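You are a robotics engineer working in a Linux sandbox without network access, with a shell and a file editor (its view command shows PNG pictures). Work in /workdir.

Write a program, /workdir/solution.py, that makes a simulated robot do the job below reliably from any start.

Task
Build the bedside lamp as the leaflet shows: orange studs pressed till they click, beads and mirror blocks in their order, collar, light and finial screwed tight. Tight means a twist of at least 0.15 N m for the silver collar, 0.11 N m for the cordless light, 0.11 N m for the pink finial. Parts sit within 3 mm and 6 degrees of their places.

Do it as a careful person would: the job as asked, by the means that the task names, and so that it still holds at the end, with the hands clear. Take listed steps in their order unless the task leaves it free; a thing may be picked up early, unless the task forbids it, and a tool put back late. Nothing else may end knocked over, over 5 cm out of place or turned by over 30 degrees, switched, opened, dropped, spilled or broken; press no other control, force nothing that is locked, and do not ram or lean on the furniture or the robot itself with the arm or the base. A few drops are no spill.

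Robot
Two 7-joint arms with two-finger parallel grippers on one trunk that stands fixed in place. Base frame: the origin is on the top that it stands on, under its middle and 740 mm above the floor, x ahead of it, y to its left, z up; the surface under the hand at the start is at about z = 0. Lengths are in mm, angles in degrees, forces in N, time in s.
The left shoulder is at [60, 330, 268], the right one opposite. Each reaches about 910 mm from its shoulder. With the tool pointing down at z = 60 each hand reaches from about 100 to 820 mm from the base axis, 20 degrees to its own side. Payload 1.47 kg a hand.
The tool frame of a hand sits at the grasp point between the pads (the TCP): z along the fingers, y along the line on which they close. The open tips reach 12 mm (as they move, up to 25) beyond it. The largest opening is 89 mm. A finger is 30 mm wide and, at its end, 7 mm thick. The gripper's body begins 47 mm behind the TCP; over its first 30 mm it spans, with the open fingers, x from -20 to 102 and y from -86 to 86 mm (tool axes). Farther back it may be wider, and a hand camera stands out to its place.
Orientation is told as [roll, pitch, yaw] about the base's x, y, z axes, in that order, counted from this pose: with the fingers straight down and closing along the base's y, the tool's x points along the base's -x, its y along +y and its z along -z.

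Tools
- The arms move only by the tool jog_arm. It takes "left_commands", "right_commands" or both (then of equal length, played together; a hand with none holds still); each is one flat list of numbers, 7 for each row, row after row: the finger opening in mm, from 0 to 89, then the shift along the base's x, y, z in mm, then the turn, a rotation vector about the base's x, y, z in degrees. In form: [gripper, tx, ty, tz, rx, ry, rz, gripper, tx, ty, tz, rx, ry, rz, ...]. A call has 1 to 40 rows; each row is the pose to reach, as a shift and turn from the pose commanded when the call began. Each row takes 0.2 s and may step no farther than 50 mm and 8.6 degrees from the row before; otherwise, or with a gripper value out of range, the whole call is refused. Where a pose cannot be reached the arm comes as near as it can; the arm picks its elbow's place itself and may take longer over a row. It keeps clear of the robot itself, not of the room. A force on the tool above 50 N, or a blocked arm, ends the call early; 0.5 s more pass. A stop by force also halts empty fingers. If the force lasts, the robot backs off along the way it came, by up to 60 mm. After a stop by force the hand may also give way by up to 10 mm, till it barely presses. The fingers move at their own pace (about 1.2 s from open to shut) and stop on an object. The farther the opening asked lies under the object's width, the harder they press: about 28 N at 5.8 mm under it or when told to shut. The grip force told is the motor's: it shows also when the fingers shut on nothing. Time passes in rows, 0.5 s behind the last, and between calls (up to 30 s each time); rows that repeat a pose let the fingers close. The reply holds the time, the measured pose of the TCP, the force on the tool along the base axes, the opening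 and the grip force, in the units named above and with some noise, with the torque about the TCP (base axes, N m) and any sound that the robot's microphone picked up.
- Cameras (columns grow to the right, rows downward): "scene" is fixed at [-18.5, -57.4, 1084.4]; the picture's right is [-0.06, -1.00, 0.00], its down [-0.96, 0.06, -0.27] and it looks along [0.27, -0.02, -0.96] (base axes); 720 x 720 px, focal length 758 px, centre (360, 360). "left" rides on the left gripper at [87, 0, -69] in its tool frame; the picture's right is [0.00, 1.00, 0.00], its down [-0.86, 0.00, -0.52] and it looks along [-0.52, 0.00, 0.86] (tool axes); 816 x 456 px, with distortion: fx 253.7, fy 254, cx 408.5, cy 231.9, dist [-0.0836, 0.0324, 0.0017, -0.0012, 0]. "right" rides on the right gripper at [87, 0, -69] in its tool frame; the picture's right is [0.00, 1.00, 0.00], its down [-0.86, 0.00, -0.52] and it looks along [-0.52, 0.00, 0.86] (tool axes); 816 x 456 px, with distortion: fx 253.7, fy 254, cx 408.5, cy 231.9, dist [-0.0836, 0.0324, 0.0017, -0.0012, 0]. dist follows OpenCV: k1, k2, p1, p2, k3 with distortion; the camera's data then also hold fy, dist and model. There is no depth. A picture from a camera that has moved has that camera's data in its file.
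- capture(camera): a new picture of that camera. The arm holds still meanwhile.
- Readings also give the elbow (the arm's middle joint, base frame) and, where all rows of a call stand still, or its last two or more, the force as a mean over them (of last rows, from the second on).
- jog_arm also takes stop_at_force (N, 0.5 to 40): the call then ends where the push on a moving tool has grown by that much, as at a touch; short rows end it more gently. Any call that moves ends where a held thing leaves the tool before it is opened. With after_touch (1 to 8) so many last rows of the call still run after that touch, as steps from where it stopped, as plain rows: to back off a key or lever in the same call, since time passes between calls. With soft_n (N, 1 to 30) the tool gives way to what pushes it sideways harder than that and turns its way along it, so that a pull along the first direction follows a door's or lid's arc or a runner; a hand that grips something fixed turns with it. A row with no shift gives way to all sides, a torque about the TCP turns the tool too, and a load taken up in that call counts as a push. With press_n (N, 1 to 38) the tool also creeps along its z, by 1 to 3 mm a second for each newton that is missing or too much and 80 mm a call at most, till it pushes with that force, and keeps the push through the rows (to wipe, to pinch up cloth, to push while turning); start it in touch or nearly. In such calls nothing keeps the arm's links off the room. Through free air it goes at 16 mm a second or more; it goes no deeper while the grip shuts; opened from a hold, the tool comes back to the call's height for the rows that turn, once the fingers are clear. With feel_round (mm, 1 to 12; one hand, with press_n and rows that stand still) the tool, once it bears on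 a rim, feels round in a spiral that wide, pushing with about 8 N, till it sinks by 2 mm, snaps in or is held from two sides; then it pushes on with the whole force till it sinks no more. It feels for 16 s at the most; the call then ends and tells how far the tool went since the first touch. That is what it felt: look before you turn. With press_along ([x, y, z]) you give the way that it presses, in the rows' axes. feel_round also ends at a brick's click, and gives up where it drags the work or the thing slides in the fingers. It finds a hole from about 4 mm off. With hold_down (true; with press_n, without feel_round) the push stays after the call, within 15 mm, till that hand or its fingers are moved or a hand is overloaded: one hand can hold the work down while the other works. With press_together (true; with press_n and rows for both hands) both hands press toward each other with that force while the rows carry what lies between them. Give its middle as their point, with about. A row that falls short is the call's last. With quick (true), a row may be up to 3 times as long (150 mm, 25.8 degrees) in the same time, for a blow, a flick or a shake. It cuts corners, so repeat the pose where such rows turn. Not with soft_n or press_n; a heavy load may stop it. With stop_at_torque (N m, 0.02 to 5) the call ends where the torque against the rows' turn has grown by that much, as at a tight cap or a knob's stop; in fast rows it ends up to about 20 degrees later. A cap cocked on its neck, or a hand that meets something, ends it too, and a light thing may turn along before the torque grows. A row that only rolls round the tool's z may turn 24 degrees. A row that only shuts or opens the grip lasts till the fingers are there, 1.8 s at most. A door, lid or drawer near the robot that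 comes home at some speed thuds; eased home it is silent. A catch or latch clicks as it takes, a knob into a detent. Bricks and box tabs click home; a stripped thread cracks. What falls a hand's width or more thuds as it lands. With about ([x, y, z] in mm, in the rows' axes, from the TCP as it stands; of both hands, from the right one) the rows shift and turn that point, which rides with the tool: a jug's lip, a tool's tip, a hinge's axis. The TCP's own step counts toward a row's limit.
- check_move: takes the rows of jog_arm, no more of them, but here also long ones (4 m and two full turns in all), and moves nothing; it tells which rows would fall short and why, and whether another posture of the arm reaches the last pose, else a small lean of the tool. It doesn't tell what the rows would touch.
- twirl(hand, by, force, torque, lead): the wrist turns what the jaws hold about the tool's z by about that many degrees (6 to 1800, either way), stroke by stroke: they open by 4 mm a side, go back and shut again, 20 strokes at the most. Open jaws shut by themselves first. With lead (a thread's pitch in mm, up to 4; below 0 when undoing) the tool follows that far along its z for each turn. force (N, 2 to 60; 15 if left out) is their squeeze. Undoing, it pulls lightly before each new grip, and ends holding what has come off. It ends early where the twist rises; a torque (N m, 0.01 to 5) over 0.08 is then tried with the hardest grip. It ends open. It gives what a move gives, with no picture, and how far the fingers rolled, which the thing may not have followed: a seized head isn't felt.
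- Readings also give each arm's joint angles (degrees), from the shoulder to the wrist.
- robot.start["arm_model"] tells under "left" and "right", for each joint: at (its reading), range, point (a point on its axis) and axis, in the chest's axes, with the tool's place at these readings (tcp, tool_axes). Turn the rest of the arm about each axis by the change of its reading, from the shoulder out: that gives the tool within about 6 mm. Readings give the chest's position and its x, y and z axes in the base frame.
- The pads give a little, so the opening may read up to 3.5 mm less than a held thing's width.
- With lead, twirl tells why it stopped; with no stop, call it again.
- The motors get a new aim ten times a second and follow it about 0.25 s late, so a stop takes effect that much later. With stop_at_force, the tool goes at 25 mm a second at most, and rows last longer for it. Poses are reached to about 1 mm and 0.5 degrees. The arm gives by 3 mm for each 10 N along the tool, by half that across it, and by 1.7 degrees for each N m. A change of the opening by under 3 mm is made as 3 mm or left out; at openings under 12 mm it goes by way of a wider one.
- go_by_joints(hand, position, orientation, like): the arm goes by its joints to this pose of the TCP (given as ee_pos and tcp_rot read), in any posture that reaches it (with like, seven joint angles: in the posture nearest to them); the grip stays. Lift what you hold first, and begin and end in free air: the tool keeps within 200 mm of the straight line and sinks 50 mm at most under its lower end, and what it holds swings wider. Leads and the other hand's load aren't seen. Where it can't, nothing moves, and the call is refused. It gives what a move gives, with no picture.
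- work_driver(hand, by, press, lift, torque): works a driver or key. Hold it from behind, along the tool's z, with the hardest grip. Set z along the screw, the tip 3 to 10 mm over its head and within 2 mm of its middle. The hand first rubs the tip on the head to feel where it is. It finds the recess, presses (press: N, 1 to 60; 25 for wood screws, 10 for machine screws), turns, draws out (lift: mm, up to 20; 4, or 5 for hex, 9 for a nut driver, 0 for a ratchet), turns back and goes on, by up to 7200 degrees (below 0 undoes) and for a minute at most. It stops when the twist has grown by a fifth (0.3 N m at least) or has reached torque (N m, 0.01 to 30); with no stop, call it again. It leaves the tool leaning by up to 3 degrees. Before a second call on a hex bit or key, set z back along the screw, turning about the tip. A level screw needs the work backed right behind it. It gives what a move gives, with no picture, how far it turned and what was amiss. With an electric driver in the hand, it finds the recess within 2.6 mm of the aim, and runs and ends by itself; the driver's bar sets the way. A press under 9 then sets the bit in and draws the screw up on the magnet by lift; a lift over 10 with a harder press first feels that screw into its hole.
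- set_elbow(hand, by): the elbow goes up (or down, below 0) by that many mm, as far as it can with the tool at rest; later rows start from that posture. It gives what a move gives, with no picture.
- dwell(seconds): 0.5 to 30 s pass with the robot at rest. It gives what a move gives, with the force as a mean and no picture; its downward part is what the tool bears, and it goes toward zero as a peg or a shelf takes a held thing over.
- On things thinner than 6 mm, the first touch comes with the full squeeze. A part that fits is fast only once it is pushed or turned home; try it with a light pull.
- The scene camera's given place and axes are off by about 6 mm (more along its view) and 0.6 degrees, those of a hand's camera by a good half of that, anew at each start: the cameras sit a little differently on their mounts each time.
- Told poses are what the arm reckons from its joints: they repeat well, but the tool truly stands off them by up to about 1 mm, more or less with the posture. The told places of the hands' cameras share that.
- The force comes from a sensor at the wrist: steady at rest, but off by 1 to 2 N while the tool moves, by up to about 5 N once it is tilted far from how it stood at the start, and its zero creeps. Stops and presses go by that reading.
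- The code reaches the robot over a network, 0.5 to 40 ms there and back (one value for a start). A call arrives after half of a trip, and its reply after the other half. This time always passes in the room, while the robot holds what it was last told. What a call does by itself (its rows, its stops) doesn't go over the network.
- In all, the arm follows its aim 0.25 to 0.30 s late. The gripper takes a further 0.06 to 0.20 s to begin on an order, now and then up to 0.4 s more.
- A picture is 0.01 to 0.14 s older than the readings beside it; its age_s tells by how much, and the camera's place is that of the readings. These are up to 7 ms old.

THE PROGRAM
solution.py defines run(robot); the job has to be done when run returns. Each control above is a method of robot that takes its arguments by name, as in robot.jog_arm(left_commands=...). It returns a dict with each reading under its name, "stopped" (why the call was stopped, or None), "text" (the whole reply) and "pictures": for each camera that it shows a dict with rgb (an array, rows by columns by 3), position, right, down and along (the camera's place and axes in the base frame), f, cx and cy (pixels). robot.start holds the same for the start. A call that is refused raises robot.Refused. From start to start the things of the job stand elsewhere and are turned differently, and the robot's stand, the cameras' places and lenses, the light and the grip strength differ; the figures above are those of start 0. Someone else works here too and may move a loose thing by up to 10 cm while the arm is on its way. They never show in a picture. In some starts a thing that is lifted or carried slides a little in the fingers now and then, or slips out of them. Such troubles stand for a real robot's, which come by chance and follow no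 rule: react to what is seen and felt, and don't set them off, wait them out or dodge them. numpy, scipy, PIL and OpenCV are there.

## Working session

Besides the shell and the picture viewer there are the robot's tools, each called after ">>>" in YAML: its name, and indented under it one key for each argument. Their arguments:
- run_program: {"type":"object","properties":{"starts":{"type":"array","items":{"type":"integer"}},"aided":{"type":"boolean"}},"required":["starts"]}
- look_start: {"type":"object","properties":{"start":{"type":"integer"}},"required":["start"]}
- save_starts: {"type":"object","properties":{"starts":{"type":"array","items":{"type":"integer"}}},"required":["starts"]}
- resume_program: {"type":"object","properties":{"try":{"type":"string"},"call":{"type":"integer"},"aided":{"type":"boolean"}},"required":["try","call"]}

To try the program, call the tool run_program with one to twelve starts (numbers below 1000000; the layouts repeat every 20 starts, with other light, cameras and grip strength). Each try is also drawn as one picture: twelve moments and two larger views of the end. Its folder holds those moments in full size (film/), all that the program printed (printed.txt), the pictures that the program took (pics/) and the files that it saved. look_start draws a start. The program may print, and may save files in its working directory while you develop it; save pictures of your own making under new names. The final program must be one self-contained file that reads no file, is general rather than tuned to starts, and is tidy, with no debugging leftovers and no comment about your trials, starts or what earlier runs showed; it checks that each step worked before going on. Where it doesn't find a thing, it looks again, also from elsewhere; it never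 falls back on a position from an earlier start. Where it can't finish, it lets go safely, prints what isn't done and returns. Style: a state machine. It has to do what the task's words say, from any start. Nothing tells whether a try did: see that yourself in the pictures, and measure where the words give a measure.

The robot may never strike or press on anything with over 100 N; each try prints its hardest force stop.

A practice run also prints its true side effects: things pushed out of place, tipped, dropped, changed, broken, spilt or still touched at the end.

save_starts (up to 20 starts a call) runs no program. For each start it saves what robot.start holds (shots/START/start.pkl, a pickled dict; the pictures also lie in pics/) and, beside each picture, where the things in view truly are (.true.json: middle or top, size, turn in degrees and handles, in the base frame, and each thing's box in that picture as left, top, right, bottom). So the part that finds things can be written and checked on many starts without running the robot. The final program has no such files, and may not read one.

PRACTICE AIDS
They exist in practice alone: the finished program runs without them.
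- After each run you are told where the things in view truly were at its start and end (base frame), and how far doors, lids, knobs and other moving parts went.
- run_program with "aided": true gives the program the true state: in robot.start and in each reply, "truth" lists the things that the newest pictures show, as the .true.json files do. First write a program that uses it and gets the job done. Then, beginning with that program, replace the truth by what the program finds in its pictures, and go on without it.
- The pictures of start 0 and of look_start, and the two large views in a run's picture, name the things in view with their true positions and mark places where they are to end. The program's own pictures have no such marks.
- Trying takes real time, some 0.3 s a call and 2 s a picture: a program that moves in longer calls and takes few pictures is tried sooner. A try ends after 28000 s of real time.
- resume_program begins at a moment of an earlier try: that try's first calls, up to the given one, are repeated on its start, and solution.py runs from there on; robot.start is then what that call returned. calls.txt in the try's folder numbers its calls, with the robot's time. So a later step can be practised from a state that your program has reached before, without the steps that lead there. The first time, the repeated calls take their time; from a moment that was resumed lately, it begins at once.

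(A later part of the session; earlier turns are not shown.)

```bash
cd /workdir; cat src/f_arm.py src/g_plans.py
```

```text
# ----------------------------------------------------------------------------- moving an arm

@dataclass
class Approach:
    """A straight way in to a pose, from a posture above everything on the table."""
    arm: "Arm"
    position: np.ndarray
    frame: np.ndarray
    way_out: np.ndarray
    opening: float
    entry: np.ndarray
    cost: float

    def is_like(self, other):
        return self.arm is other.arm and np.abs(self.entry - other.entry).max() < 25


class Arm:
    """One arm with its gripper and camera."""

    def __init__(self, robot, side, room):
        self.robot, self.side, self.room = robot, side, room
        self.sign = 1 if side == "left" else -1
        self.chain = Chain(robot.start["arm_model"][side], np.array(robot.start["chest position"]))
        self.home = self.posture([230, self.sign * 630, 430], 180 + self.sign * 50)
        self.other = None
        self.load = None
        self.opening = FULL_OPEN
        self.way_out = UP
        self.chance, self.variety = np.random.default_rng(0), 0.0
        self.read(robot.start)
        self.idle_force = self.force
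        self.mount = Mount(robot.start["pictures"][side], self.position, self.frame)

    def read(self, reply):
        self.position = np.array(reply[self.side + "_ee_pos"], float)
        self.frame = Rotation.from_euler("xyz", reply[self.side + "_tcp_rot"], degrees=True).as_matrix() @ TOOL_DOWN
        self.joints = np.array(reply[self.side + "_joint angles"], float)
        self.force = np.array(reply[self.side + "_contact_force"], float)
        self.width = reply[self.side + "_grip_width"]
        self.stopped = reply["stopped"]
        self.listen(reply)
        self.reply = reply  # DEV

    def listen(self, reply):
        heard = str(reply.get("heard"))
        self.room.clicks = max(self.room.clicks + heard.count("snap") - heard.count("pop"), 0)

    def call(self, control, **arguments):
        try:
            self.read(getattr(self.robot, control)(**arguments))
        except self.robot.Refused as refusal:
            note("    refused", control, refusal, self.joints, arguments.get("like"))  # DEV
            raise Setback(f"{control} was refused") from refusal
        trace(self, control, arguments)  # DEV
        if self.load and self.width < self.load.kind.width - 5:
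            name, self.load, self.room.last_seen = self.load.kind.name, None, self.position
            raise Setback(f"the {name} slipped out of the fingers")

    @property
    def held(self):
        """The load in the base frame."""
        return self.load.moved(self.position, self.frame)

    @property
    def push(self):
        """The force on the tool, less what the sensor reads in free air."""
        return self.force - self.idle_force

    def look(self):
        reply = self.robot.capture(camera=self.side)
        self.listen(reply)
        view = View(reply["pictures"][self.side], self.mount, Part(FINGERS, self.position, self.frame), self.width)
        record(self, view, reply)  # DEV
        return view

    # Straight moves

    def rows(self, shift, spin, pace):
        count = int(np.ceil(max(np.linalg.norm(shift) / pace, np.linalg.norm(spin) / 8, 1)))
        shares = np.r_[np.linspace(0, 1, min(count, 39) + 1)[1:], 1][:, None]
        rows = np.c_[np.full(len(shares), self.opening), shares * shift, shares * spin]
        return {self.side + "_commands": rows.ravel().tolist()}

    def nudge(self, shift, spin=(0, 0, 0), pace=4.0, **options):
        """Moves the pose that the motors aim at."""
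        self.call("jog_arm", **self.rows(shift, spin, pace), **options)

    def jog(self, position, frame=None, pace=40.0, **options):
        spin = turn_between(self.frame, self.frame if frame is None else frame)
        self.nudge(position - self.position, spin, pace, **options)

    def is_at(self, position, frame, within=3.0):
        return (np.linalg.norm(position - self.position) < within
                and np.linalg.norm(turn_between(self.frame, frame)) < within)

    def move(self, position, frame=None, pace=40.0, **options):
        """Goes straight to a pose and makes sure that it got there."""
        frame = self.frame if frame is None else frame
        self.jog(position, frame, pace, **options)
        if not self.stopped and not self.is_at(position, frame, 2.0):
            self.jog(position, frame, pace, **options)
        if not self.is_at(position, frame):
            raise Setback(f"the {self.side} hand did not get through")

    def can_move(self, position, frame):
        rows = self.rows(position - self.position, turn_between(self.frame, frame), 40.0)
        return "every row is in reach" in self.robot.check_move(**rows)["text"]

    def stand(self, rows=1, **options):
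        self.call("jog_arm", **{self.side + "_commands": [self.opening, 0, 0, 0, 0, 0, 0] * rows}, **options)

    def set_opening(self, opening):
        self.opening = float(np.clip(opening, 0, FULL_OPEN))
        self.stand()

    def release(self):
        """Opens the fingers and tells where the load was left."""
        part, self.load = self.held, None
        self.set_opening(part.kind.width + SPREAD)
        return part

    # Moves in touch

    def relax(self):
        """Gives way to what pushes on the tool, till it is nearly free."""
        for _ in range(6):
            if np.abs(self.push * GIVE).max() > 0.55:
                self.nudge(self.push * GIVE)

    def feel_down(self, push, spiral):
        """Feels round on a rim for the way in, and pushes on till the load sinks no more."""
        self.stand(5, press_n=push, feel_round=spiral)
        self.relax()

    def press_for_click(self, most):
        """Pushes down step by step, giving way sideways, till a click or that force; then lets off."""
        way = np.zeros(3)
        while not self.room.clicks and self.push[2] < most and way[2] > -1.5 * most * GIVE[2]:
            shift = np.round(self.push * GIVE * [1, 1, 0] - UP * 2)
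            self.nudge(shift)
            if self.stopped:
                return
            way += shift
        self.nudge(-way)

    def is_held_back(self):
        """Whether the load resists a light pull."""
        self.nudge(UP * 4, pace=0.8, stop_at_force=4)
        held = bool(self.stopped) or self.push[2] < -3
        note('    pull', held)  # DEV
        self.relax()
        return held

    # Keeping clear

    def posture(self, position, yaw):
        return self.chain.solve(np.array([position], float), hand_frame(yaw)[None])[0][0]

    def solids(self, q):
        """This arm in a posture, with the room that the robot wants between it and the other one."""
        model, balls = self.chain, self.chain.links(q[None])[0]
        position, frame = model.pose(q)
        waist = model.foot + UP * 160
        rods = ((model.foot, waist, 100), (waist, model.shoulder + UP * 90, 135), (model.shoulder, balls[3], 125),
                (balls[3], balls[8], 125), (balls[8], position + frame[:, 2] * 50, 150))
        return [Solid.rod(*rod) for rod in rods]

    def gaps(self, q, position, frame, opening, solids, other):
        """Room left for the fingers and for the rest of the arm."""
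        robot = STAND + other
        own = robot + self.chain.column
        fingers = placed(finger_points(opening), position, frame)
        rest = np.minimum(clearance(solids + own, placed(BODY, position, frame)),
                          clearance(solids + robot, self.chain.links(q), Chain.LINK_RADII))
        return np.minimum(clearance(solids, fingers), clearance(own, fingers) - 5), rest

    def level(self, frame):
        """Height of the TCP at which the hand and its load pass over everything."""
        points = np.vstack([BODY, finger_points(20.0)] + ([self.load.points()] if self.load else []))
        return self.room.top() + 30 - (points @ np.swapaxes(frame, -1, -2))[..., 2].min(-1)

    def approaches(self, position, frame, opening, cost, solids, way_out=UP):
        """Those of the poses that the arm can come to on a straight way."""
        q, fine = self.chain.solve(position, frame)
        way_out = np.broadcast_to(way_out, position.shape)
        rise = np.maximum(self.level(frame) - position[:, 2], 0) / way_out[:, 2]
        cost = cost + (np.abs(q[:, 2]) + np.abs(q[:, 4]) / 2 + np.abs(q[:, 6]) / 6) / 60
        cost += 0.6 * self.is_parked + self.chance.uniform(0, self.variety, len(q))
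        left, parked = np.flatnonzero(fine), self.other.solids(self.other.home)
        finger_gap, body_gap, slack = np.full((3, len(q)), 40.0)
        for share in (0, 0.04, 0.1, 0.18, 0.28, 0.4, 0.52, 0.64, 0.76, 0.88, 1):
            if not len(left):
                return []
            at = position[left] + way_out[left] * (rise[left] * share)[:, None]
            q[left], fine = self.chain.follow(q[left], at, frame[left], 3)
            fingers, rest = self.gaps(q[left], at, frame[left], opening, solids, parked)
            finger_gap[left], body_gap[left] = np.minimum(finger_gap[left], fingers), np.minimum(body_gap[left], rest)
            slack[left] = np.minimum(slack[left], self.chain.slack(q[left]))
            left = left[fine & (fingers > 0.5) & (rest > 4) & (slack[left] > 4)]
        cost = cost + 20 / np.maximum(body_gap, 1) + 20 / np.maximum(slack, 1)
        return [Approach(self, position[i], frame[i], way_out[i], opening, q[i], cost[i]) for i in left]

    # Long moves

    def is_clear(self, start, end):
        """Whether the arm and its load pass everything while the joints turn evenly."""
        q = np.linspace(start, end, int(np.abs(end - start).max() / 4) + 2)
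        position, frame, _, _ = self.chain.forward(q)
        other = self.other.solids(self.other.joints)
        gaps = [*self.gaps(q, position, frame, self.width, self.room.solids(), other),
                position[:, 2] - self.level(frame) + 28]
        if self.load:
            solids = self.room.furniture() + STAND + self.chain.column + other
            gaps.append(clearance(solids, placed(self.load.points(), position, frame)))
        gap = np.min(gaps, 0)
        return gap.min() > min(12, gap[0] - 1, gap[-1] - 1)

    def raised(self, q, by):
        position, frame = self.chain.pose(q)
        return self.chain.follow(q[None], position + UP * by, frame, 8)[0][0]

    def rise(self, most=np.inf):
        """Backs out the way it came in, to above everything."""
        goal = min(self.level(self.frame), self.position[2] + most)
        for way, short in ((self.way_out, 3), (UP, 15)):
            if goal - self.position[2] > short:
                self.jog(self.position + way * (goal - self.position[2]) / way[2])
        if goal - self.position[2] > 15:
            raise Setback(f"the {self.side} hand cannot rise")

    def travel(self, goal):
        """Goes by the joints to a posture, over everything on the table."""
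        self.rise()
        middle = self.posture([330, self.sign * 230, self.room.top() + 200], 180)
        lifted = [[self.raised(self.joints, by), self.raised(goal, by)] for by in (60, 130)]
        routes = [[], lifted[0][:1], lifted[0][1:], [middle], *lifted, [lifted[1][0], middle, lifted[1][1]]]
        for route in routes:
            stops = [self.joints, *route, goal]
            if all(self.is_clear(a, b) for a, b in zip(stops, stops[1:])):
                for q in stops[1:]:
                    self.go_by_joints(q)
                return
        raise Setback(f"no free way for the {self.side} arm")

    def go_by_joints(self, q):
        """Turns the joints evenly to a posture, in stages where the hand swings wide."""
        path = self.chain.forward(np.linspace(self.joints, q, 9))[0]
        swing = np.linalg.norm(path - np.linspace(path[0], path[-1], 9), axis=1).max()
        if swing > 130 or path[:, 2].min() < path[[0, -1], 2].min() - 35:
            self.go_by_joints((self.joints + q) / 2)
            return self.go_by_joints(q)
        position, frame = self.chain.pose(q)
        if np.abs(q - self.joints).max() > 2:
            angles = Rotation.from_matrix(frame @ TOOL_DOWN).as_euler("xyz", degrees=True)
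            self.call("go_by_joints", hand=self.side, position=position.tolist(), orientation=angles.tolist(),
                      like=q.tolist())
            if not self.is_at(position, frame, 6.0):
                raise Setback(f"the {self.side} arm stopped on its way")
        self.way_out, self.idle_force = UP, self.force

    @property
    def is_parked(self):
        return self.is_at(*self.chain.pose(self.home), 10.0)

    def park(self):
        if not self.is_parked:
            self.travel(self.home)

    def reaches(self, approach):
        """Goes to the start of an approach, and tells whether the robot confirms the way in from there."""
        self.rise()
        load = self.load
        try:
            self.travel(approach.entry)
        except Setback:
            if self.load is not load:
                raise
            note('   travel failed', sys.exc_info()[1])  # DEV
            return False
        self.way_out = approach.way_out
        return self.can_move(approach.position, approach.frame) or bool(note('   way in refused', np.round(approach.position), np.round(approach.entry)))  # DEV
        return self.can_move(approach.position, approach.frame)


# ----------------------------------------------------------------------------- choosing hand poses

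LEANS = np.arange(-40, 86, 5)
LEANED = np.array([hand_frame(0, lean) for lean in LEANS])


def cheapest(arms, position, frame, cost, ways, solids):
    """Yields approaches to the poses that can be reached, the cheapest first.

    Each way is an opening, a slant (0 from above, 1 along the fingers) and what it costs.
    """
    found, order = [], np.argsort(cost)
    for start in range(0, len(order), 60):
        batch = order[start:start + 60]
        while found and found[0].cost < cost[batch[0]] + 2:
            yield found.pop(0)
        for arm, (opening, slant, extra) in product(arms, ways):
            way_out = unit(UP * (1 - slant) - frame[batch, :, 2] * slant)
            found += arm.approaches(position[batch], frame[batch], opening, cost[batch] + extra, solids, way_out)
        found.sort(key=lambda approach: approach.cost)
    yield from found


def upright_poses(arms, position, yaws, opening, cost=0.0):
    """Approaches with the fingers straight down."""
    frame = np.array([hand_frame(yaw) for yaw in yaws])
    return cheapest(arms, np.broadcast_to(position, (len(yaws), 3)), frame, cost + np.zeros(len(yaws)),
                    [(opening, 0, 0)], arms[0].room.solids())


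def viewpoints(arms, point, distance, earlier, solids, subject):
    """Approaches from which a camera sees a point, from another side than the earlier views."""
    yaws, leans = lattice(np.arange(0, 360, 20), [0, -20, -40, 20], [0]).T[:2]
    frame = np.array([hand_frame(yaw, lean) for yaw, lean in zip(yaws, leans)])
    position = point - frame[:, :, 2] * distance
    lens = position + frame @ LENS
    cost = np.abs(leans + 8) / 12
    for view in earlier:
        cost += 3 * np.maximum(unit(lens - point) @ unit(view.position - point) - 0.65, 0) / 0.35 * 2
    sight = np.linspace(point, lens, 40, axis=1)[:, 3:]
    cost += 10 * (clearance(solids + STAND + arms[0].room.columns, sight) < 8)
    yield from cheapest(arms, position, frame, cost, [(FULL_OPEN, 1, 0)], solids + (subject.solids() if subject else []))


def rightings(load):
    """For each lean of the hand: what it costs to set its load down so, and the TCP's height over the floor."""
    kind, upward = load.kind, LEANED[:, 2].T
    under_load = -(load.points() @ upward).min(0)
    under_hand = np.maximum(6 - (BODY @ upward).min(0), 1.5 - (finger_points(kind.width) @ upward).min(0))
    fall = np.maximum(under_hand - under_load, 0)
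    tilt = np.degrees(np.arccos(np.clip(load.axis @ upward, -1, 1)))
    cost = np.where(tilt < kind.wobble, 6 * (tilt / kind.wobble) ** 2, 15 + np.abs(tilt - 90) / 3)
    return cost + fall / 3 + (LEANS / 60) ** 4, under_load + fall


def can_fit(load):
    """Whether a part sits straight and deep enough in the fingers to go to its place as it is."""
    kind, grip = load.kind, load.at(load.kind.grip)
    return (angle_between(load.axis, -UP) < 6 and abs(grip[0]) < (3.0 if kind.twist else 7.0)
            and tip_reach(kind.width) - grip[2] > kind.depth / 3)


def grip_yaws(part):
    """Yaws of the hand that suit a part, each with its cost: the fingers should close across its axis."""
    if part.kind.square:
        return [(bearing(side) + turned, 0) for side in part.frame.T[:2] if abs(side[2]) < 0.4 for turned in (90, 270)]
    lying = np.hypot(*part.axis[:2])
    askew = [(turned, abs(np.sin(np.radians(turned))) * lying) for turned in range(0, 360, 15)]
    return [(bearing(part.axis) + turned, 30 * share * (share > 0.1)) for turned, share in askew if share < 0.6]


def grips(arms, part):
    """Approaches that take a part by its sides: fit for its place if that can be, else fit for righting it."""
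    kind, room = part.kind, arms[0].room
    shares = (1, 0.7, 0.45, 0.2) + (1.5,) * int(60 < part.tilt < 120)
    poses = []
    for (yaw, askew), lean in product(grip_yaws(part), LEANS[LEANS <= 70]):
        frame = hand_frame(yaw, lean)
        for shift, share in product((0, -5, 5, -9, 9), shares) if lean % 10 == 0 or part.tilt > 8 and not askew else ():
            position = part.at(kind.grip) - frame @ [shift, 0, tip_reach(kind.width) - kind.depth * share]
            poses.append((position, frame, askew + abs(shift) / 4 + abs(lean) / 20 + 6 * (1 - share)))
    position, frame, cost = (np.array(column) for column in zip(*poses))
    others = room.solids(part)
    free = clearance(others, placed(finger_points(kind.width), position, frame), enough=2.0) > 0.9
    position, frame, cost = position[free], frame[free], cost[free]
    for i, pose in enumerate(zip(position, frame)):
        load = part.seen_from(*pose)
        cost[i] += 0 if can_fit(load) else 8 + rightings(load)[0].min()
    for miss in lattice([-2, 2], [-2, 2], [0]) if len(cost) else ():
        cost += 1.5 * (clearance(others, placed(finger_points(kind.width + SPREAD), position + miss, frame), enough=2.0) < 0)
    ways = [(kind.width + SPREAD, 0, 0), (kind.width + SPREAD / 2, 0, 3), (kind.width + SPREAD, 0.8, 1)]
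    return cheapest(arms, position, frame, cost, ways, room.solids())


def landed(part):
    """How a part comes to rest on the mat when it is let go."""
    return resting(part.kind, part.centre, MAT_TOP, 0 if part.tilt < part.kind.wobble else 90,
                   part.yaw if part.tilt < 10 else bearing(part.axis))


def set_downs(arm):
    """Approaches that put the arm's load on a free spot of the mat, as upright as can be and good to take again."""
    room, load = arm.room, arm.load
    low, high = room.mat.centre - room.mat.half + 35 + load.kind.radius, room.mat.centre + room.mat.half - 50 - load.kind.radius
    spots = lattice(np.arange(high[0], low[0], -30), np.arange(low[1], high[1], 30), [MAT_TOP])
    solids = [solid for part in room.parts() for solid in part.solids()]
    free = clearance(solids, spots[:, None] + UP * 8, enough=200.0) - load.kind.radius
    lamp = room.base.foot if room.base else room.mat.centre
    awkward = 240 / np.maximum(free, 1) + np.abs(spots[:, 1] - arm.sign * 150) / 200
    for middle, room_wanted in ((arm.chain.shoulder, 310), (arm.other.chain.shoulder, 310), (lamp, 170)):
        awkward += np.maximum(room_wanted - np.linalg.norm((spots - middle)[:, :2], axis=1), 0) / 10
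    costs, heights = rightings(load)
    poses = []
    for spot, i, yaw in product(np.argsort(awkward)[:25], np.argsort(costs)[:4], range(0, 360, 30)):
        frame = hand_frame(yaw, LEANS[i])
        position = (spots[spot] - frame @ load.centre) * [1, 1, 0] + UP * (MAT_TOP + heights[i])
        poses.append((position, frame, costs[i] + awkward[spot]))
    position, frame, cost = (np.array(column) for column in zip(*poses))
    found = cheapest([arm], position, frame, cost, [(load.kind.width + SPREAD, 0, 0)], room.solids())
    weighed = []
    for approach in islice(found, 14):
        part = landed(load.moved(approach.position, approach.frame))
        again = next((grip.cost for grip in grips([arm, arm.other], part)), 60)
        approach.cost += again
        weighed.append(approach)
        if len(weighed) > 2 and again < (17 if part.tilt > 45 else 6):
            break
    return chain(sorted(weighed, key=lambda approach: approach.cost), found)


def fittings(arm):
    """Approaches that bring the arm's load to where it meets its pin or post, square with the base."""
    load, place = arm.load, arm.room.place
    period = np.gcd(load.kind.period, 90) if load.kind.period else 5
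    yaws = place.yaw - bearing(TOOL_DOWN @ load.frame[:, 0]) + np.arange(0, 360, period)
    foot = place.at(0 if load.kind is STUD else arm.room.step.lead_in)
    return upright_poses([arm], [foot - hand_frame(yaw) @ load.foot for yaw in yaws], yaws, load.kind.width + SPREAD)
```

```bash
cd /workdir; cat src/d_vision.py src/e_room.py src/z_dev.py dev/cap.py tr.sh
```

```text
# ----------------------------------------------------------------------------- pictures

class Mount:
    """How a camera sits on its hand: as told, and the error (shift and turn in its own axes) of that."""

    def __init__(self, picture, position, frame):
        axes = Rotation.from_matrix(np.array([picture[key] for key in ("right", "down", "along")]).T).as_matrix()
        self.place, self.axes = (picture["position"] - position) @ frame, frame.T @ axes
        self.error = np.zeros(6)


def sample(image, pixels):
    """The image's values at these places."""
    if not pixels.size:
        return np.zeros((*pixels.shape[:-1], 3))
    flat = np.clip(pixels.reshape(-1, 2), -9, 9999).astype(np.float32)
    rows = np.pad(flat, ((0, -len(flat) % 512), (0, 0))).reshape(-1, 512, 2)
    values = cv2.remap(image, rows, None, cv2.INTER_LINEAR)
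    return values.reshape(rows.shape[0] * 512, -1)[:len(flat)].reshape(*pixels.shape[:-1], -1)


class View:
    """One picture of a hand camera, with its colours balanced on the grey mat."""

    def __init__(self, picture, mount, fingers, opening):
        self.mount, self.fingers = mount, fingers
        self.focal = np.array([picture["f"], picture.get("fy", picture["f"])])
        self.middle = np.array([picture["cx"], picture["cy"]])
        self.distortion = picture.get("dist", np.zeros(5))
        self.settle()
        self.rgb = np.ascontiguousarray(picture["rgb"], np.uint8)
        self.free = np.zeros(self.rgb.shape[:2], np.uint8)
        self.free[5:-5, 5:-5] = 1
        for points in hand_outlines(opening):
            self.cover(placed(points, fingers.foot, fingers.frame))
        pixels = self.project(lattice(np.arange(200, 460, 8), np.arange(-330, 330, 8), [MAT_TOP]))
        mat = sample(self.rgb, pixels)[sample(self.free, pixels)[:, 0] > 0]
        grey = mat[np.ptp(mat, axis=1) < 0.4 * mat.max(1)]
        self.grey = np.float32(np.median(grey, axis=0) if len(grey) > 30 else np.median(self.rgb)) + 1
        red, green, blue = cv2.split(cv2.GaussianBlur(self.rgb / self.grey, (0, 0), 0.6))
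        light = red + green + blue + 0.4
        self.features = cv2.merge([np.log(light + 1.1), 1.3 * (red - blue) / light, (red + blue - 2 * green) / light])

    def settle(self):
        """Takes over the latest calibration."""
        mount, hand = self.mount, self.fingers
        self.position = hand.foot + hand.frame @ (mount.place + mount.axes @ mount.error[:3])
        self.axes = hand.frame @ mount.axes @ turn(mount.error[3:])

    def project(self, points):
        local = (points - self.position) @ self.axes
        depth = np.maximum(local[..., 2], np.hypot(local[..., 0], local[..., 1]) / 2.2 + 1e-6)
        x, y = local[..., 0] / depth, local[..., 1] / depth
        k1, k2, p1, p2, k3 = self.distortion
        r = x * x + y * y
        gain = 1 + r * (k1 + r * (k2 + r * k3))
        bent = [x * gain + 2 * p1 * x * y + p2 * (r + 2 * x * x), y * gain + 2 * p2 * x * y + p1 * (r + 2 * y * y)]
        return np.stack(bent, -1) * self.focal + self.middle

    def cover(self, points):
        """Leaves out what lies behind these points."""
        hull = cv2.convexHull(self.project(points).astype(np.int32))
        cv2.fillConvexPoly(self.free, hull, 0)
        cv2.polylines(self.free, [hull], True, 0, 5)

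    def shows(self, points):
        return sample(self.free, self.project(points))[..., 0] > 0

    def contrast(self, pixels, normals, signs):
        """How strongly the picture changes across these places; with signs, in that way only."""
        step = sample(self.features, pixels - normals * 0.8) - sample(self.features, pixels + normals * 0.8)
        return np.where(signs.any(-1), np.maximum((step * signs).sum(-1), 0), np.sqrt((step * step).sum(-1)))

    def outline(self, part):
        """The part's edges that show: points, pixels, outward normals, signs and weights in pixels."""
        edges = part.kind.edges
        sight = (self.position - part.foot) @ part.frame - edges[:, 0]
        one, other = (sight * edges[:, 2]).sum(1) > 0, (sight * edges[:, 3]).sum(1) > 0
        shown = (one != other) | (one & (edges[:, 4, 0] > 0))
        shown[shown] = self.shows(placed(edges[shown, 0], part.foot, part.frame)) | (part.kind is FINGERS)
        edges, rim = edges[shown], (one != other)[shown]
        points, along, outward = np.moveaxis(edges[:, :3] + edges[:, 3:4] * [[0], [0], [1]], 1, 0) @ part.frame.T
        points = points + part.foot
        pixels, ahead, beside = self.project(np.stack([points, points + along, points + outward]))
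        normals = unit((ahead - pixels)[:, ::-1] * [1, -1])
        normals[rim & (((beside - pixels) * normals).sum(1) < 0)] *= -1
        signs = edges[:, 5] * (rim | (edges[:, 2] == edges[:, 3]).all(1))[:, None]
        return points, pixels, normals, signs, np.linalg.norm(ahead - pixels, axis=1) * edges[:, 4, 1]


def firmness(contrast):
    """From 0 for the mat's grain to 1 for a sure edge."""
    return contrast ** 2 / (contrast ** 2 + 0.1 ** 2)


def match_edges(part, view, reach):
    """For each edge point of a part, the best edge of the picture within reach pixels.

    Gives the points, how their pixel moves across the edge for each mm, the miss in pixels,
    the edge's firmness and the length that the point stands for.
    """
    points, pixels, normals, signs, lengths = view.outline(part)
    if not len(points):
        return points, points, lengths, lengths, lengths
    offsets = np.arange(-reach - 0.5, reach + 0.6, 0.5)
    across = view.contrast(pixels[:, None] + normals[:, None] * offsets[:, None], normals[:, None], signs[:, None])
    before, here, after = across[:, :-2], across[:, 1:-1], across[:, 2:]
    peaks = (here >= before) & (here > after)
    merit = peaks * np.sqrt(here) * firmness(here) * np.exp(-0.8 * (offsets[1:-1] / reach) ** 2)
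    best = np.arange(len(points)), merit.argmax(1)
    bend = np.minimum(before[best] + after[best] - 2 * here[best], -1e-6)
    miss = offsets[best[1] + 1] + np.clip(0.25 * (before[best] - after[best]) / bend, -0.25, 0.25)
    slopes = ((view.project(points[:, None] + np.eye(3)) - pixels[:, None]) * normals[:, None]).sum(-1)
    return points, slopes, miss, firmness(here[best]) * peaks[best], lengths


def rate(part, views):
    """Scores a pose by the share of its outline that lies on edges, and by how much edge it explains."""
    found, whole = 0.0, 1e-6
    for view in views:
        _, _, miss, firm, lengths = match_edges(part, view, 2)
        found += lengths @ (firm * np.exp(-miss ** 2 / 1.5))
        whole += lengths.sum()
    part.score, part.evidence = found / whole, found - 0.25 * whole
    return part


def adjust(sightings, reaches, mounts=()):
    """Moves parts, and with mounts also the cameras, till outlines and pictures agree.

    Each sighting is a part, its views, and the rows (shift in mm, turn in degrees) of the ways
    in which it may move, each as long as a likely error.
    """
    starts = np.cumsum([6 * len(mounts)] + [len(ways) for _, _, ways in sightings])
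    mount_ways = np.array([5, 5, 5, 0.5, 0.5, 0.5])
    for reach in reaches:
        rows, misses, weights = [], [], []
        for (part, views, ways), start in zip(sightings, starts):
            for view in views:
                points, slopes, miss, firm, lengths = match_edges(part, view, reach)
                row = np.zeros((len(points), starts[-1]))
                row[:, start:start + len(ways)] = np.c_[slopes, np.radians(np.cross(points - part.centre, slopes))] @ ways.T
                if view.mount in mounts:
                    swing = np.radians(np.cross(points - view.position, slopes))
                    first = 6 * mounts.index(view.mount)
                    row[:, first:first + 6] = -np.c_[slopes @ view.axes, swing @ view.axes] * mount_ways
                rows.append(row), misses.append(miss), weights.append(firm * lengths)
        rows, misses, weights = np.vstack(rows), np.concatenate(misses), np.concatenate(weights)
        step = np.zeros(starts[-1])
        for scale in (reach, reach / 2, reach / 3):
            weighted = rows.T * (weights / (1 + ((misses - rows @ step) / scale) ** 2) ** 2)
            step = np.linalg.solve(weighted @ rows + 3 * np.eye(len(step)), weighted @ misses)
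        for i, mount in enumerate(mounts):
            mount.error += step[6 * i:6 * i + 6] * mount_ways
        for (part, views, ways), start in zip(sightings, starts):
            change = step[start:start + len(ways)] @ ways
            centre, spin = part.centre, turn(change[3:])
            part.foot, part.frame = centre + change[:3] + spin @ (part.foot - centre), spin @ part.frame
            for view in views if mounts else ():
                view.settle()


FIXED = np.zeros((0, 6))
SLIDING = np.diag([3.0, 3, 0, 0, 0, 3])[[0, 1, 5]]
SETTLING = np.diag([3.0, 3, 1, 0, 0, 3])[[0, 1, 2, 5]]
TUMBLING = np.diag([3.0, 3, 3, 6, 6, 6])


def slide(part, views, span):
    """Shifts a part over the table, by up to span, to where its outline meets the most edges."""
    steps = np.linspace(-span, span, 2 * int(np.ceil(span / 2)) + 1)
    shifts = lattice(steps, steps, [0])
    found, whole = np.zeros(len(shifts)), 1e-6
    for view in views:
        points, pixels, normals, signs, lengths = view.outline(part)
        if len(points):
            moves = view.project(points + np.eye(3)[:, None]) - pixels
            found += firmness(view.contrast(pixels + np.tensordot(shifts, moves, 1), normals, signs)) @ lengths
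            whole += lengths.sum()
    part.foot, part.evidence = part.foot + shifts[found.argmax()], found.max() - 0.25 * whole
    return part


def ranked(parts):
    return sorted(parts, key=lambda part: -part.evidence)


def likeness(colours, name):
    """From 0 to 1: how well these colours, balanced on the mat, go with a colour's name."""
    red, green, blue = np.moveaxis(colours + 0.03, -1, 0)
    warmth, redness, light = (red - blue) / (red + blue), (red - green) / (red + green), (red + green + blue) / 3
    plain = (0.2 - np.abs(warmth)) / 0.06
    measure = {"orange": (warmth - 0.45) / 0.2,
               "pink": np.minimum(redness - 0.25, 0.55 - warmth) / 0.1,
               "blue": (-0.15 - warmth) / 0.2,
               "dark": (0.75 - light) / 0.45,
               "pale": np.minimum(plain, (light - 0.6) / 0.2)}[name]
    return np.clip(measure, 0, 1)


def seen_from_above(views, points, measure):
    """Mean over the views of what measure makes of the colours at a grid of points; steep views count more."""
    total, weights = 0.0, 1e-9
    for view in views:
        pixels = view.project(points)
        weight = sample(view.free, pixels)[..., 0] * unit(view.position - points)[..., 2] ** 3
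        total, weights = total + weight * measure(sample(view.rgb, pixels) / view.grey, weight > 0), weights + weight
    return np.float32(total / (weights + 0.05))


def standing_out(colours, shown, on_mat):
    """From 0 to 1: how much each colour of a grid differs from the ground round it."""
    shades = np.log(colours + 0.2)
    for ground in (on_mat, ~on_mat):
        shades[ground] -= np.median(shades[ground & shown], axis=0) if (ground & shown).any() else 0
    shades[~shown] = 0
    shades -= (cv2.medianBlur(np.clip(shades * 100 + 128, 0, 255).astype(np.uint8), 41) - 128.0) / 100
    return np.clip((np.abs(shades).max(-1) + np.abs(shades[..., 0] - shades[..., 2])) / 0.3 - 0.25, 0, 1)


def edginess(colours, shown):
    """From 0 to 1: how surely each place of a grid lies on an edge."""
    slopes = np.hypot(*np.gradient(np.log(colours + 0.2), axis=(0, 1)))
    return firmness(slopes.max(-1)) * cv2.erode(np.uint8(shown), np.ones((3, 3)))


def rim_fit(edges, radius, square):
    """How well a circle or a square of this radius, in cells, meets the edges round each place of a grid."""
    steps = np.arange(-int(radius * 1.5) - 3, int(radius * 1.5) + 4)
    grid, fits = lattice(steps, steps, [0]).reshape(len(steps), -1, 3), []
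    for angle in range(0, 90 if square else 1, 5):
        off = np.linalg.norm(grid @ turn(UP * angle), np.inf if square else 2, axis=-1) - radius
        rim, around = np.exp(-(off / 0.8) ** 2), np.exp(-(off / 3) ** 2)
        fits.append(cv2.filter2D(edges, -1, rim / rim.sum() - 0.8 * around / around.sum()))
    return np.max(fits, 0)


# ----------------------------------------------------------------------------- the room

LEAST_SCORE, SURE_SCORE = 0.25, 0.36
CELL = 3.0           # of the grid on which the table is searched
DEBUG = []  # DEV


def resting(kind, spot, floor, tilt=0.0, angle=0.0):
    """A part on a floor with its middle over a spot, turned or tipped towards some angle."""
    axis = UP * np.cos(np.radians(tilt)) + heading(angle) * np.sin(np.radians(tilt))
    part = Part(kind, np.zeros(3), upright_frame(axis, angle))
    part.foot = (spot - part.centre) * [1, 1, 0] + UP * (floor - part.bottom)
    return part


class Room:
    """What has been seen so far: the mat, the lamp as far as it is built, and the loose parts."""

    def __init__(self):
        self.mat = Solid.box((120, -600, -10), (470, 600, MAT_TOP))
        self.columns = []
        self.base = None
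        self.loose = []
        self.built = []          # in the axes of the base, so that they move with it
        self.begin_step()

    def begin_step(self):
        self.unchecked = False   # the step's part may be on the lamp, but that is not confirmed
        self.clicks = 0          # heard of the step's stud, less the pops with which it came off again
        self.last_seen = None    # where something went missing
        self.phantoms = []       # what seemed a part from afar and was none from close by

    @property
    def step(self):
        return LEAFLET[len(self.built)]

    @property
    def place(self):
        """The step's part as it is to end."""
        return self.on_base(self.step.part)

    @property
    def lamp(self):
        """The shape by which the lamp is found now."""
        return LAMPS[len(self.stack())]

    def on_base(self, part):
        return part.moved(self.base.foot, self.base.frame)

    def stack(self):
        """All that is or may be on the base, in its axes."""
        return self.built + ([self.step.part] if self.unchecked else [])

    def floor(self, point):
        """Height of what lies under a point: the table, the mat or the base's plate."""
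        below = point * [1, 1, 0]
        height = MAT_TOP * (self.mat.distance(below) < 0)
        if self.base:
            height = height + PLATE_TOP * (self.base.solids()[0].distance(below + UP * (MAT_TOP + 5)) < 0)
        return height

    def top(self):
        """Height that a hand and its load have to pass over."""
        return MAT_TOP + max([POST_TOP] + [part.at(part.kind.height)[2] for part in self.stack()])

    def furniture(self):
        rail = self.mat.centre[0] + self.mat.half[0]
        lean = turn([0, 36, 0])
        leaflet = Solid(np.array([rail + 14, self.mat.centre[1], 0]) + lean @ [20, 0, 165],
                        np.array([20, 250, 175]), lean)
        return [Solid.box((-400, -900, -100), (900, 900, 0)), self.mat, leaflet,
                Solid.box((rail, -700, 0), (rail + 12, 700, 26)), Solid.box((rail + 215, -900, 0), (1200, 900, 1500))]

    def parts(self):
        return self.loose + ([self.base, *map(self.on_base, self.stack())] if self.base else [])

    def solids(self, without=None):
        return self.furniture() + [solid for part in self.parts() if not part.is_same(without) for solid in part.solids()]

    def measure_mat(self, views):
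        """Finds the mat's edges, where its grey meets the wood."""
        def span(xs, ys, axis):
            points = lattice(xs, ys, [MAT_TOP]).reshape(len(xs), -1, 3)
            woody = seen_from_above(views, points, lambda colours, _: colours[..., 0] > 1.3 * colours[..., 2] + 0.02)
            steps, wood = (xs, ys)[axis], np.median(woody, axis=1 - axis) > 0.5
            middle = len(steps) // 2
            if not (wood[:middle].any() and wood[middle:].any()):
                raise Setback("the mat's edges do not show")
            return steps[:middle][wood[:middle]].max() - 1, steps[middle:][wood[middle:]].min() + 1

        near, far = span(np.arange(60.0, 600), np.arange(-300.0, 300, 10), 0)
        right, left = span(np.arange(near + 20, far - 20, 8), np.arange(-680.0, 680), 1)
        self.mat = Solid.box((near, right, -10), (far, left, MAT_TOP))

    def best_views(self, point, views, most=5):
        """The nearest views in which nothing stands before a point."""
        solids = STAND + self.columns + [solid for part in self.parts()
                                         if np.linalg.norm(part.centre - point) > 15 for solid in part.solids()]
        views = [view for view in views if view.shows(point)
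                 and clearance(solids, np.linspace(point, view.position, 50)[2:], enough=1.0) > 0]
        return sorted(views, key=lambda view: np.linalg.norm(view.position - point))[:most]

    def locate(self, kind, spot, views):
        """The poses near a spot in which the part can rest, the one that fits the views best first."""
        span = 4.0 if kind.large else 12.0
        floors = set(self.floor(spot + lattice([-1, 1], [-1, 1], [0]) * (kind.radius + 2)))
        poses = []
        for tilt in (0, *kind.tilts):
            angles = np.arange(0, kind.period or 1, 6) if tilt % 180 == 0 else np.arange(0, 360, 20)
            guesses = [slide(resting(kind, spot, floor, tilt, angle), views, span) for floor in floors for angle in angles]
            for guess in ranked(guesses)[:3]:
                adjust([(guess, views, TUMBLING if tilt % 90 else SETTLING)], (3, 3, 2, 2, 2))
                sunk = min(np.array(list(floors)) - guess.bottom, key=abs)
                rate(guess, views)
                guess.evidence *= 1.0 if tilt == 0 else 0.9 if len(floors) > 1 or tilt > 45 else 0.65
                guess.evidence *= np.exp(-(sunk / 7) ** 2)
                guess.foot = guess.foot + UP * sunk * (tilt % 90 == 0)
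                if tilt % 90 == 0 or guess.tilt > 12:
                    poses.append(guess)
        return ranked(poses)

    def locate_fitted(self, views):
        """The step's part if it shows in its place, else None."""
        place = self.place
        guesses = [rate(Part(place.kind, place.at(height), turn(UP * angle) @ place.frame), views)
                   for angle in range(0, place.kind.period or 1, 5) for height in (0, 2, 4.5)]
        part = ranked(guesses)[0]
        adjust([(part, views, SETTLING[2:])], (3, 2, 2, 2))
        audit('check', rate(part, views), views, 'high %.1f askew %.1f' % (part.foot[2] - place.foot[2], wrap(part.yaw - place.yaw, 90)))  # DEV
        return part if rate(part, views).score > LEAST_SCORE and abs(part.foot[2] - place.foot[2]) < 4 else None

    def forget_moved(self, views, around):
        """Drops the loose parts near a point that the views do not show where they were."""
        for part in [part for part in self.loose if apart(part.centre, around) < 160]:
            near = self.best_views(part.centre, views)
            if len(near) > 1 and rate(slide(part, near, 2.0), near).score < 0.6 * LEAST_SCORE:
                audit('forgot', part, near)  # DEV
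                self.loose.remove(part)

    def spots(self, kind, views):
        """Free places where a large kind's rim or a small kind's colour shows, the likeliest first."""
        def measure(colours, shown):
            like = likeness(colours, kind.colour)
            return like * standing_out(colours, shown, floor > 0) if kind.colour == "pale" else like

        low, high = self.mat.centre - self.mat.half, self.mat.centre + self.mat.half
        xs = np.arange(low[0] - 230, high[0] + 15, CELL)
        points = lattice(xs, np.arange(low[1] - 110, high[1] + 110, CELL), [0]).reshape(len(xs), -1, 3)
        floor, size, height = self.floor(points), kind.radius / CELL, kind.blocks[0][2]
        if kind.large:
            points[..., 2] = MAT_TOP + height - 1
            evidence = rim_fit(seen_from_above(views, points, edginess), size, kind.square)
        else:
            points[..., 2] = floor + min(height * 0.7, kind.radius * 1.4)
            like = seen_from_above(views, points, measure)
            evidence = cv2.GaussianBlur(like, (0, 0), size * 0.5) - 0.6 * cv2.GaussianBlur(like, (0, 0), size * 1.6)
        peaks = (evidence == cv2.dilate(evidence, np.ones((9, 9)))) & (evidence > 0.06)
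        peaks[:2] = peaks[:, :2] = peaks[:, -2:] = False
        return [spot for spot in points[peaks][np.argsort(-evidence[peaks])] if self.is_vacant(spot, 0)]

    def is_vacant(self, spot, radius):
        """Whether a thing of this radius can lie at a spot."""
        taken = STAND[:1] + self.columns + [part.solids()[-1 if part is self.base else 0] for part in self.parts()
                                            if part is self.base or part.foot[2] < 60]
        return (spot[0] < self.mat.centre[0] + self.mat.half[0]
                and clearance(taken, np.linspace(spot * [1, 1, 0], spot, 4)) > radius)

    def search(self, kinds, views, around=None):
        """Adds to the room as many parts of these kinds as show in the views."""
        wanted, found = list(kinds), []
        for kind in dict.fromkeys(kinds):
            spots = [spot for spot in self.spots(kind, views) if around is None or apart(spot, around) < 200]
            for spot in spots[:wanted.count(kind) + (2 if kind.large else 12)]:
                near = self.best_views(spot, views)
                if len(near) > 1:
                    found.append(self.locate(kind, spot, near)[0])
                    found[-1].score -= 0.1 * sum(map(found[-1].is_same, self.phantoms))
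        for part in sorted(found, key=lambda part: (part.kind.colour not in TINTS, -part.score)):
            if part.kind in wanted and part.score > LEAST_SCORE and self.is_vacant(part.centre, 0.4 * part.kind.radius):
                wanted.remove(part.kind)
                if part.kind is self.lamp:
                    self.base = part
                else:
                    self.loose.append(part)
            elif DEBUG: DEBUG.append(part)  # DEV
import sys, pickle, time, traceback  # DEV
np.set_printoptions(precision=1, suppress=True, linewidth=200)  # DEV
TRACE, LOG, T0 = [], [], time.time()  # DEV
def note(*words):  # DEV
    if not TRACE: TRACE.append(open('trace.txt', 'w', buffering=1))  # DEV
    print(*words, file=TRACE[0])  # DEV
def trace(arm, control, arguments):  # DEV
    extra = {k: v for k, v in arguments.items() if not k.endswith('commands') and k not in ('hand', 'position', 'orientation', 'like')}  # DEV
    rpy = Rotation.from_matrix(arm.frame @ TOOL_DOWN).as_euler('xyz', degrees=True)  # DEV
    note('      .', arm.side[0], control[:5], extra or '', np.round(arm.position, 1), np.round(rpy).astype(int), 'F', np.round(arm.force).astype(int), 'w', arm.width, np.round(arm.joints).astype(int) if control[0] == 'g' else '', (arm.stopped or '')[:130].replace('stopped in row', 'row'), arm.reply.get('heard') or '', [l.split(':')[1] for l in arm.reply['text'].splitlines() if 'first touch:' in l] or '')  # DEV
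def record(arm, view, reply):  # DEV
    view.truth, view.number = reply.get('truth') or [], len(LOG)  # DEV
    pic = dict(reply['pictures'][arm.side]); pic['rgb'] = cv2.imencode('.png', pic['rgb'], [cv2.IMWRITE_PNG_COMPRESSION, 3])[1]  # DEV
    pose = lambda p: (p.kind.name, p.foot.copy(), p.frame.copy()) if p else None  # DEV
    entry = dict(tag=sys._getframe(2).f_code.co_name, side=arm.side, pic=pic, position=arm.position, frame=arm.frame, width=arm.width, truth=view.truth, load=pose(arm.load), mount=(arm.mount.place, arm.mount.axes, arm.mount.error.copy()), base=pose(arm.room.base), built=len(arm.room.built), loose=[pose(p) for p in arm.room.loose])  # DEV
    LOG.append(0); pickle.dump(entry, open('views.pks', 'ab'))  # DEV
def truth_of(part, views):  # DEV
    things = [t for v in views for t in v.truth if t['name'].split()[-1] == part.kind.name.split()[-1] and t['name'][:3] == part.kind.name[:3]]  # DEV
    return min(things[::-1], key=lambda t: round(np.linalg.norm(t['centre'] - part.at(part.kind.height / 2)))) if things else None  # DEV
def audit(tag, part, views, *more):  # DEV
    t = truth_of(part, views)  # DEV
    against = ('err', part.at(part.kind.height / 2) - t['centre'], 'true tilt', t['tilt'], 'yaw', t['yaw'], t['foot_top_z']) if t else ()  # DEV
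    note('   ', tag, '#%d' % views[-1].number, part.kind.name, part.foot, 'tilt %d yaw %d score %.2f' % (part.tilt, part.yaw, part.score), *more, *against)  # DEV
def in_hand(arm, view, part):  # DEV
    held = arm.held; t = truth_of(held, [view])  # DEV
    off = (t['centre'] - held.at(held.kind.height / 2)) @ arm.frame if t else None  # DEV
    note('    in hand #%d' % view.number, part.kind.name, 'score %.2f -> %.2f' % (held.score, part.score), 'seen', ((part.foot - held.foot) @ arm.frame)[:2], 'true', off, 'tilt', t and (t['tilt'], round(held.tilt)))  # DEV
def dump():  # DEV
    print('real time', round(time.time() - T0), 'pictures', len(LOG))  # DEV
import os
START=int(os.getcwd().split('start')[-1]) if 'start' in os.getcwd() else 0
MOST_SETBACKS=7
if START%2: STUD_PUSH=12
_choose=LampBuilder.choose
def choose(self):
    if time.time()-T0>5400: print('TIME CAP'); return self.give_up
    return _choose(self)
LampBuilder.choose=choose
#!/bin/bash
# tr.sh run from_regex to_regex
grep -v "^      \.\|^    survey\|^    search\|STATE choose\|STATE recover" runs/$1/trace.txt | sed -E 's/^ +[^ ]*.*(joints allow[^|]*\|)//; s/\| chest position.*//; s/ true tilt/ T/; s/setbacks/sb/; s/mirror |orange |silver |cordless |lamp base //' | cut -c1-${2:-170}
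```

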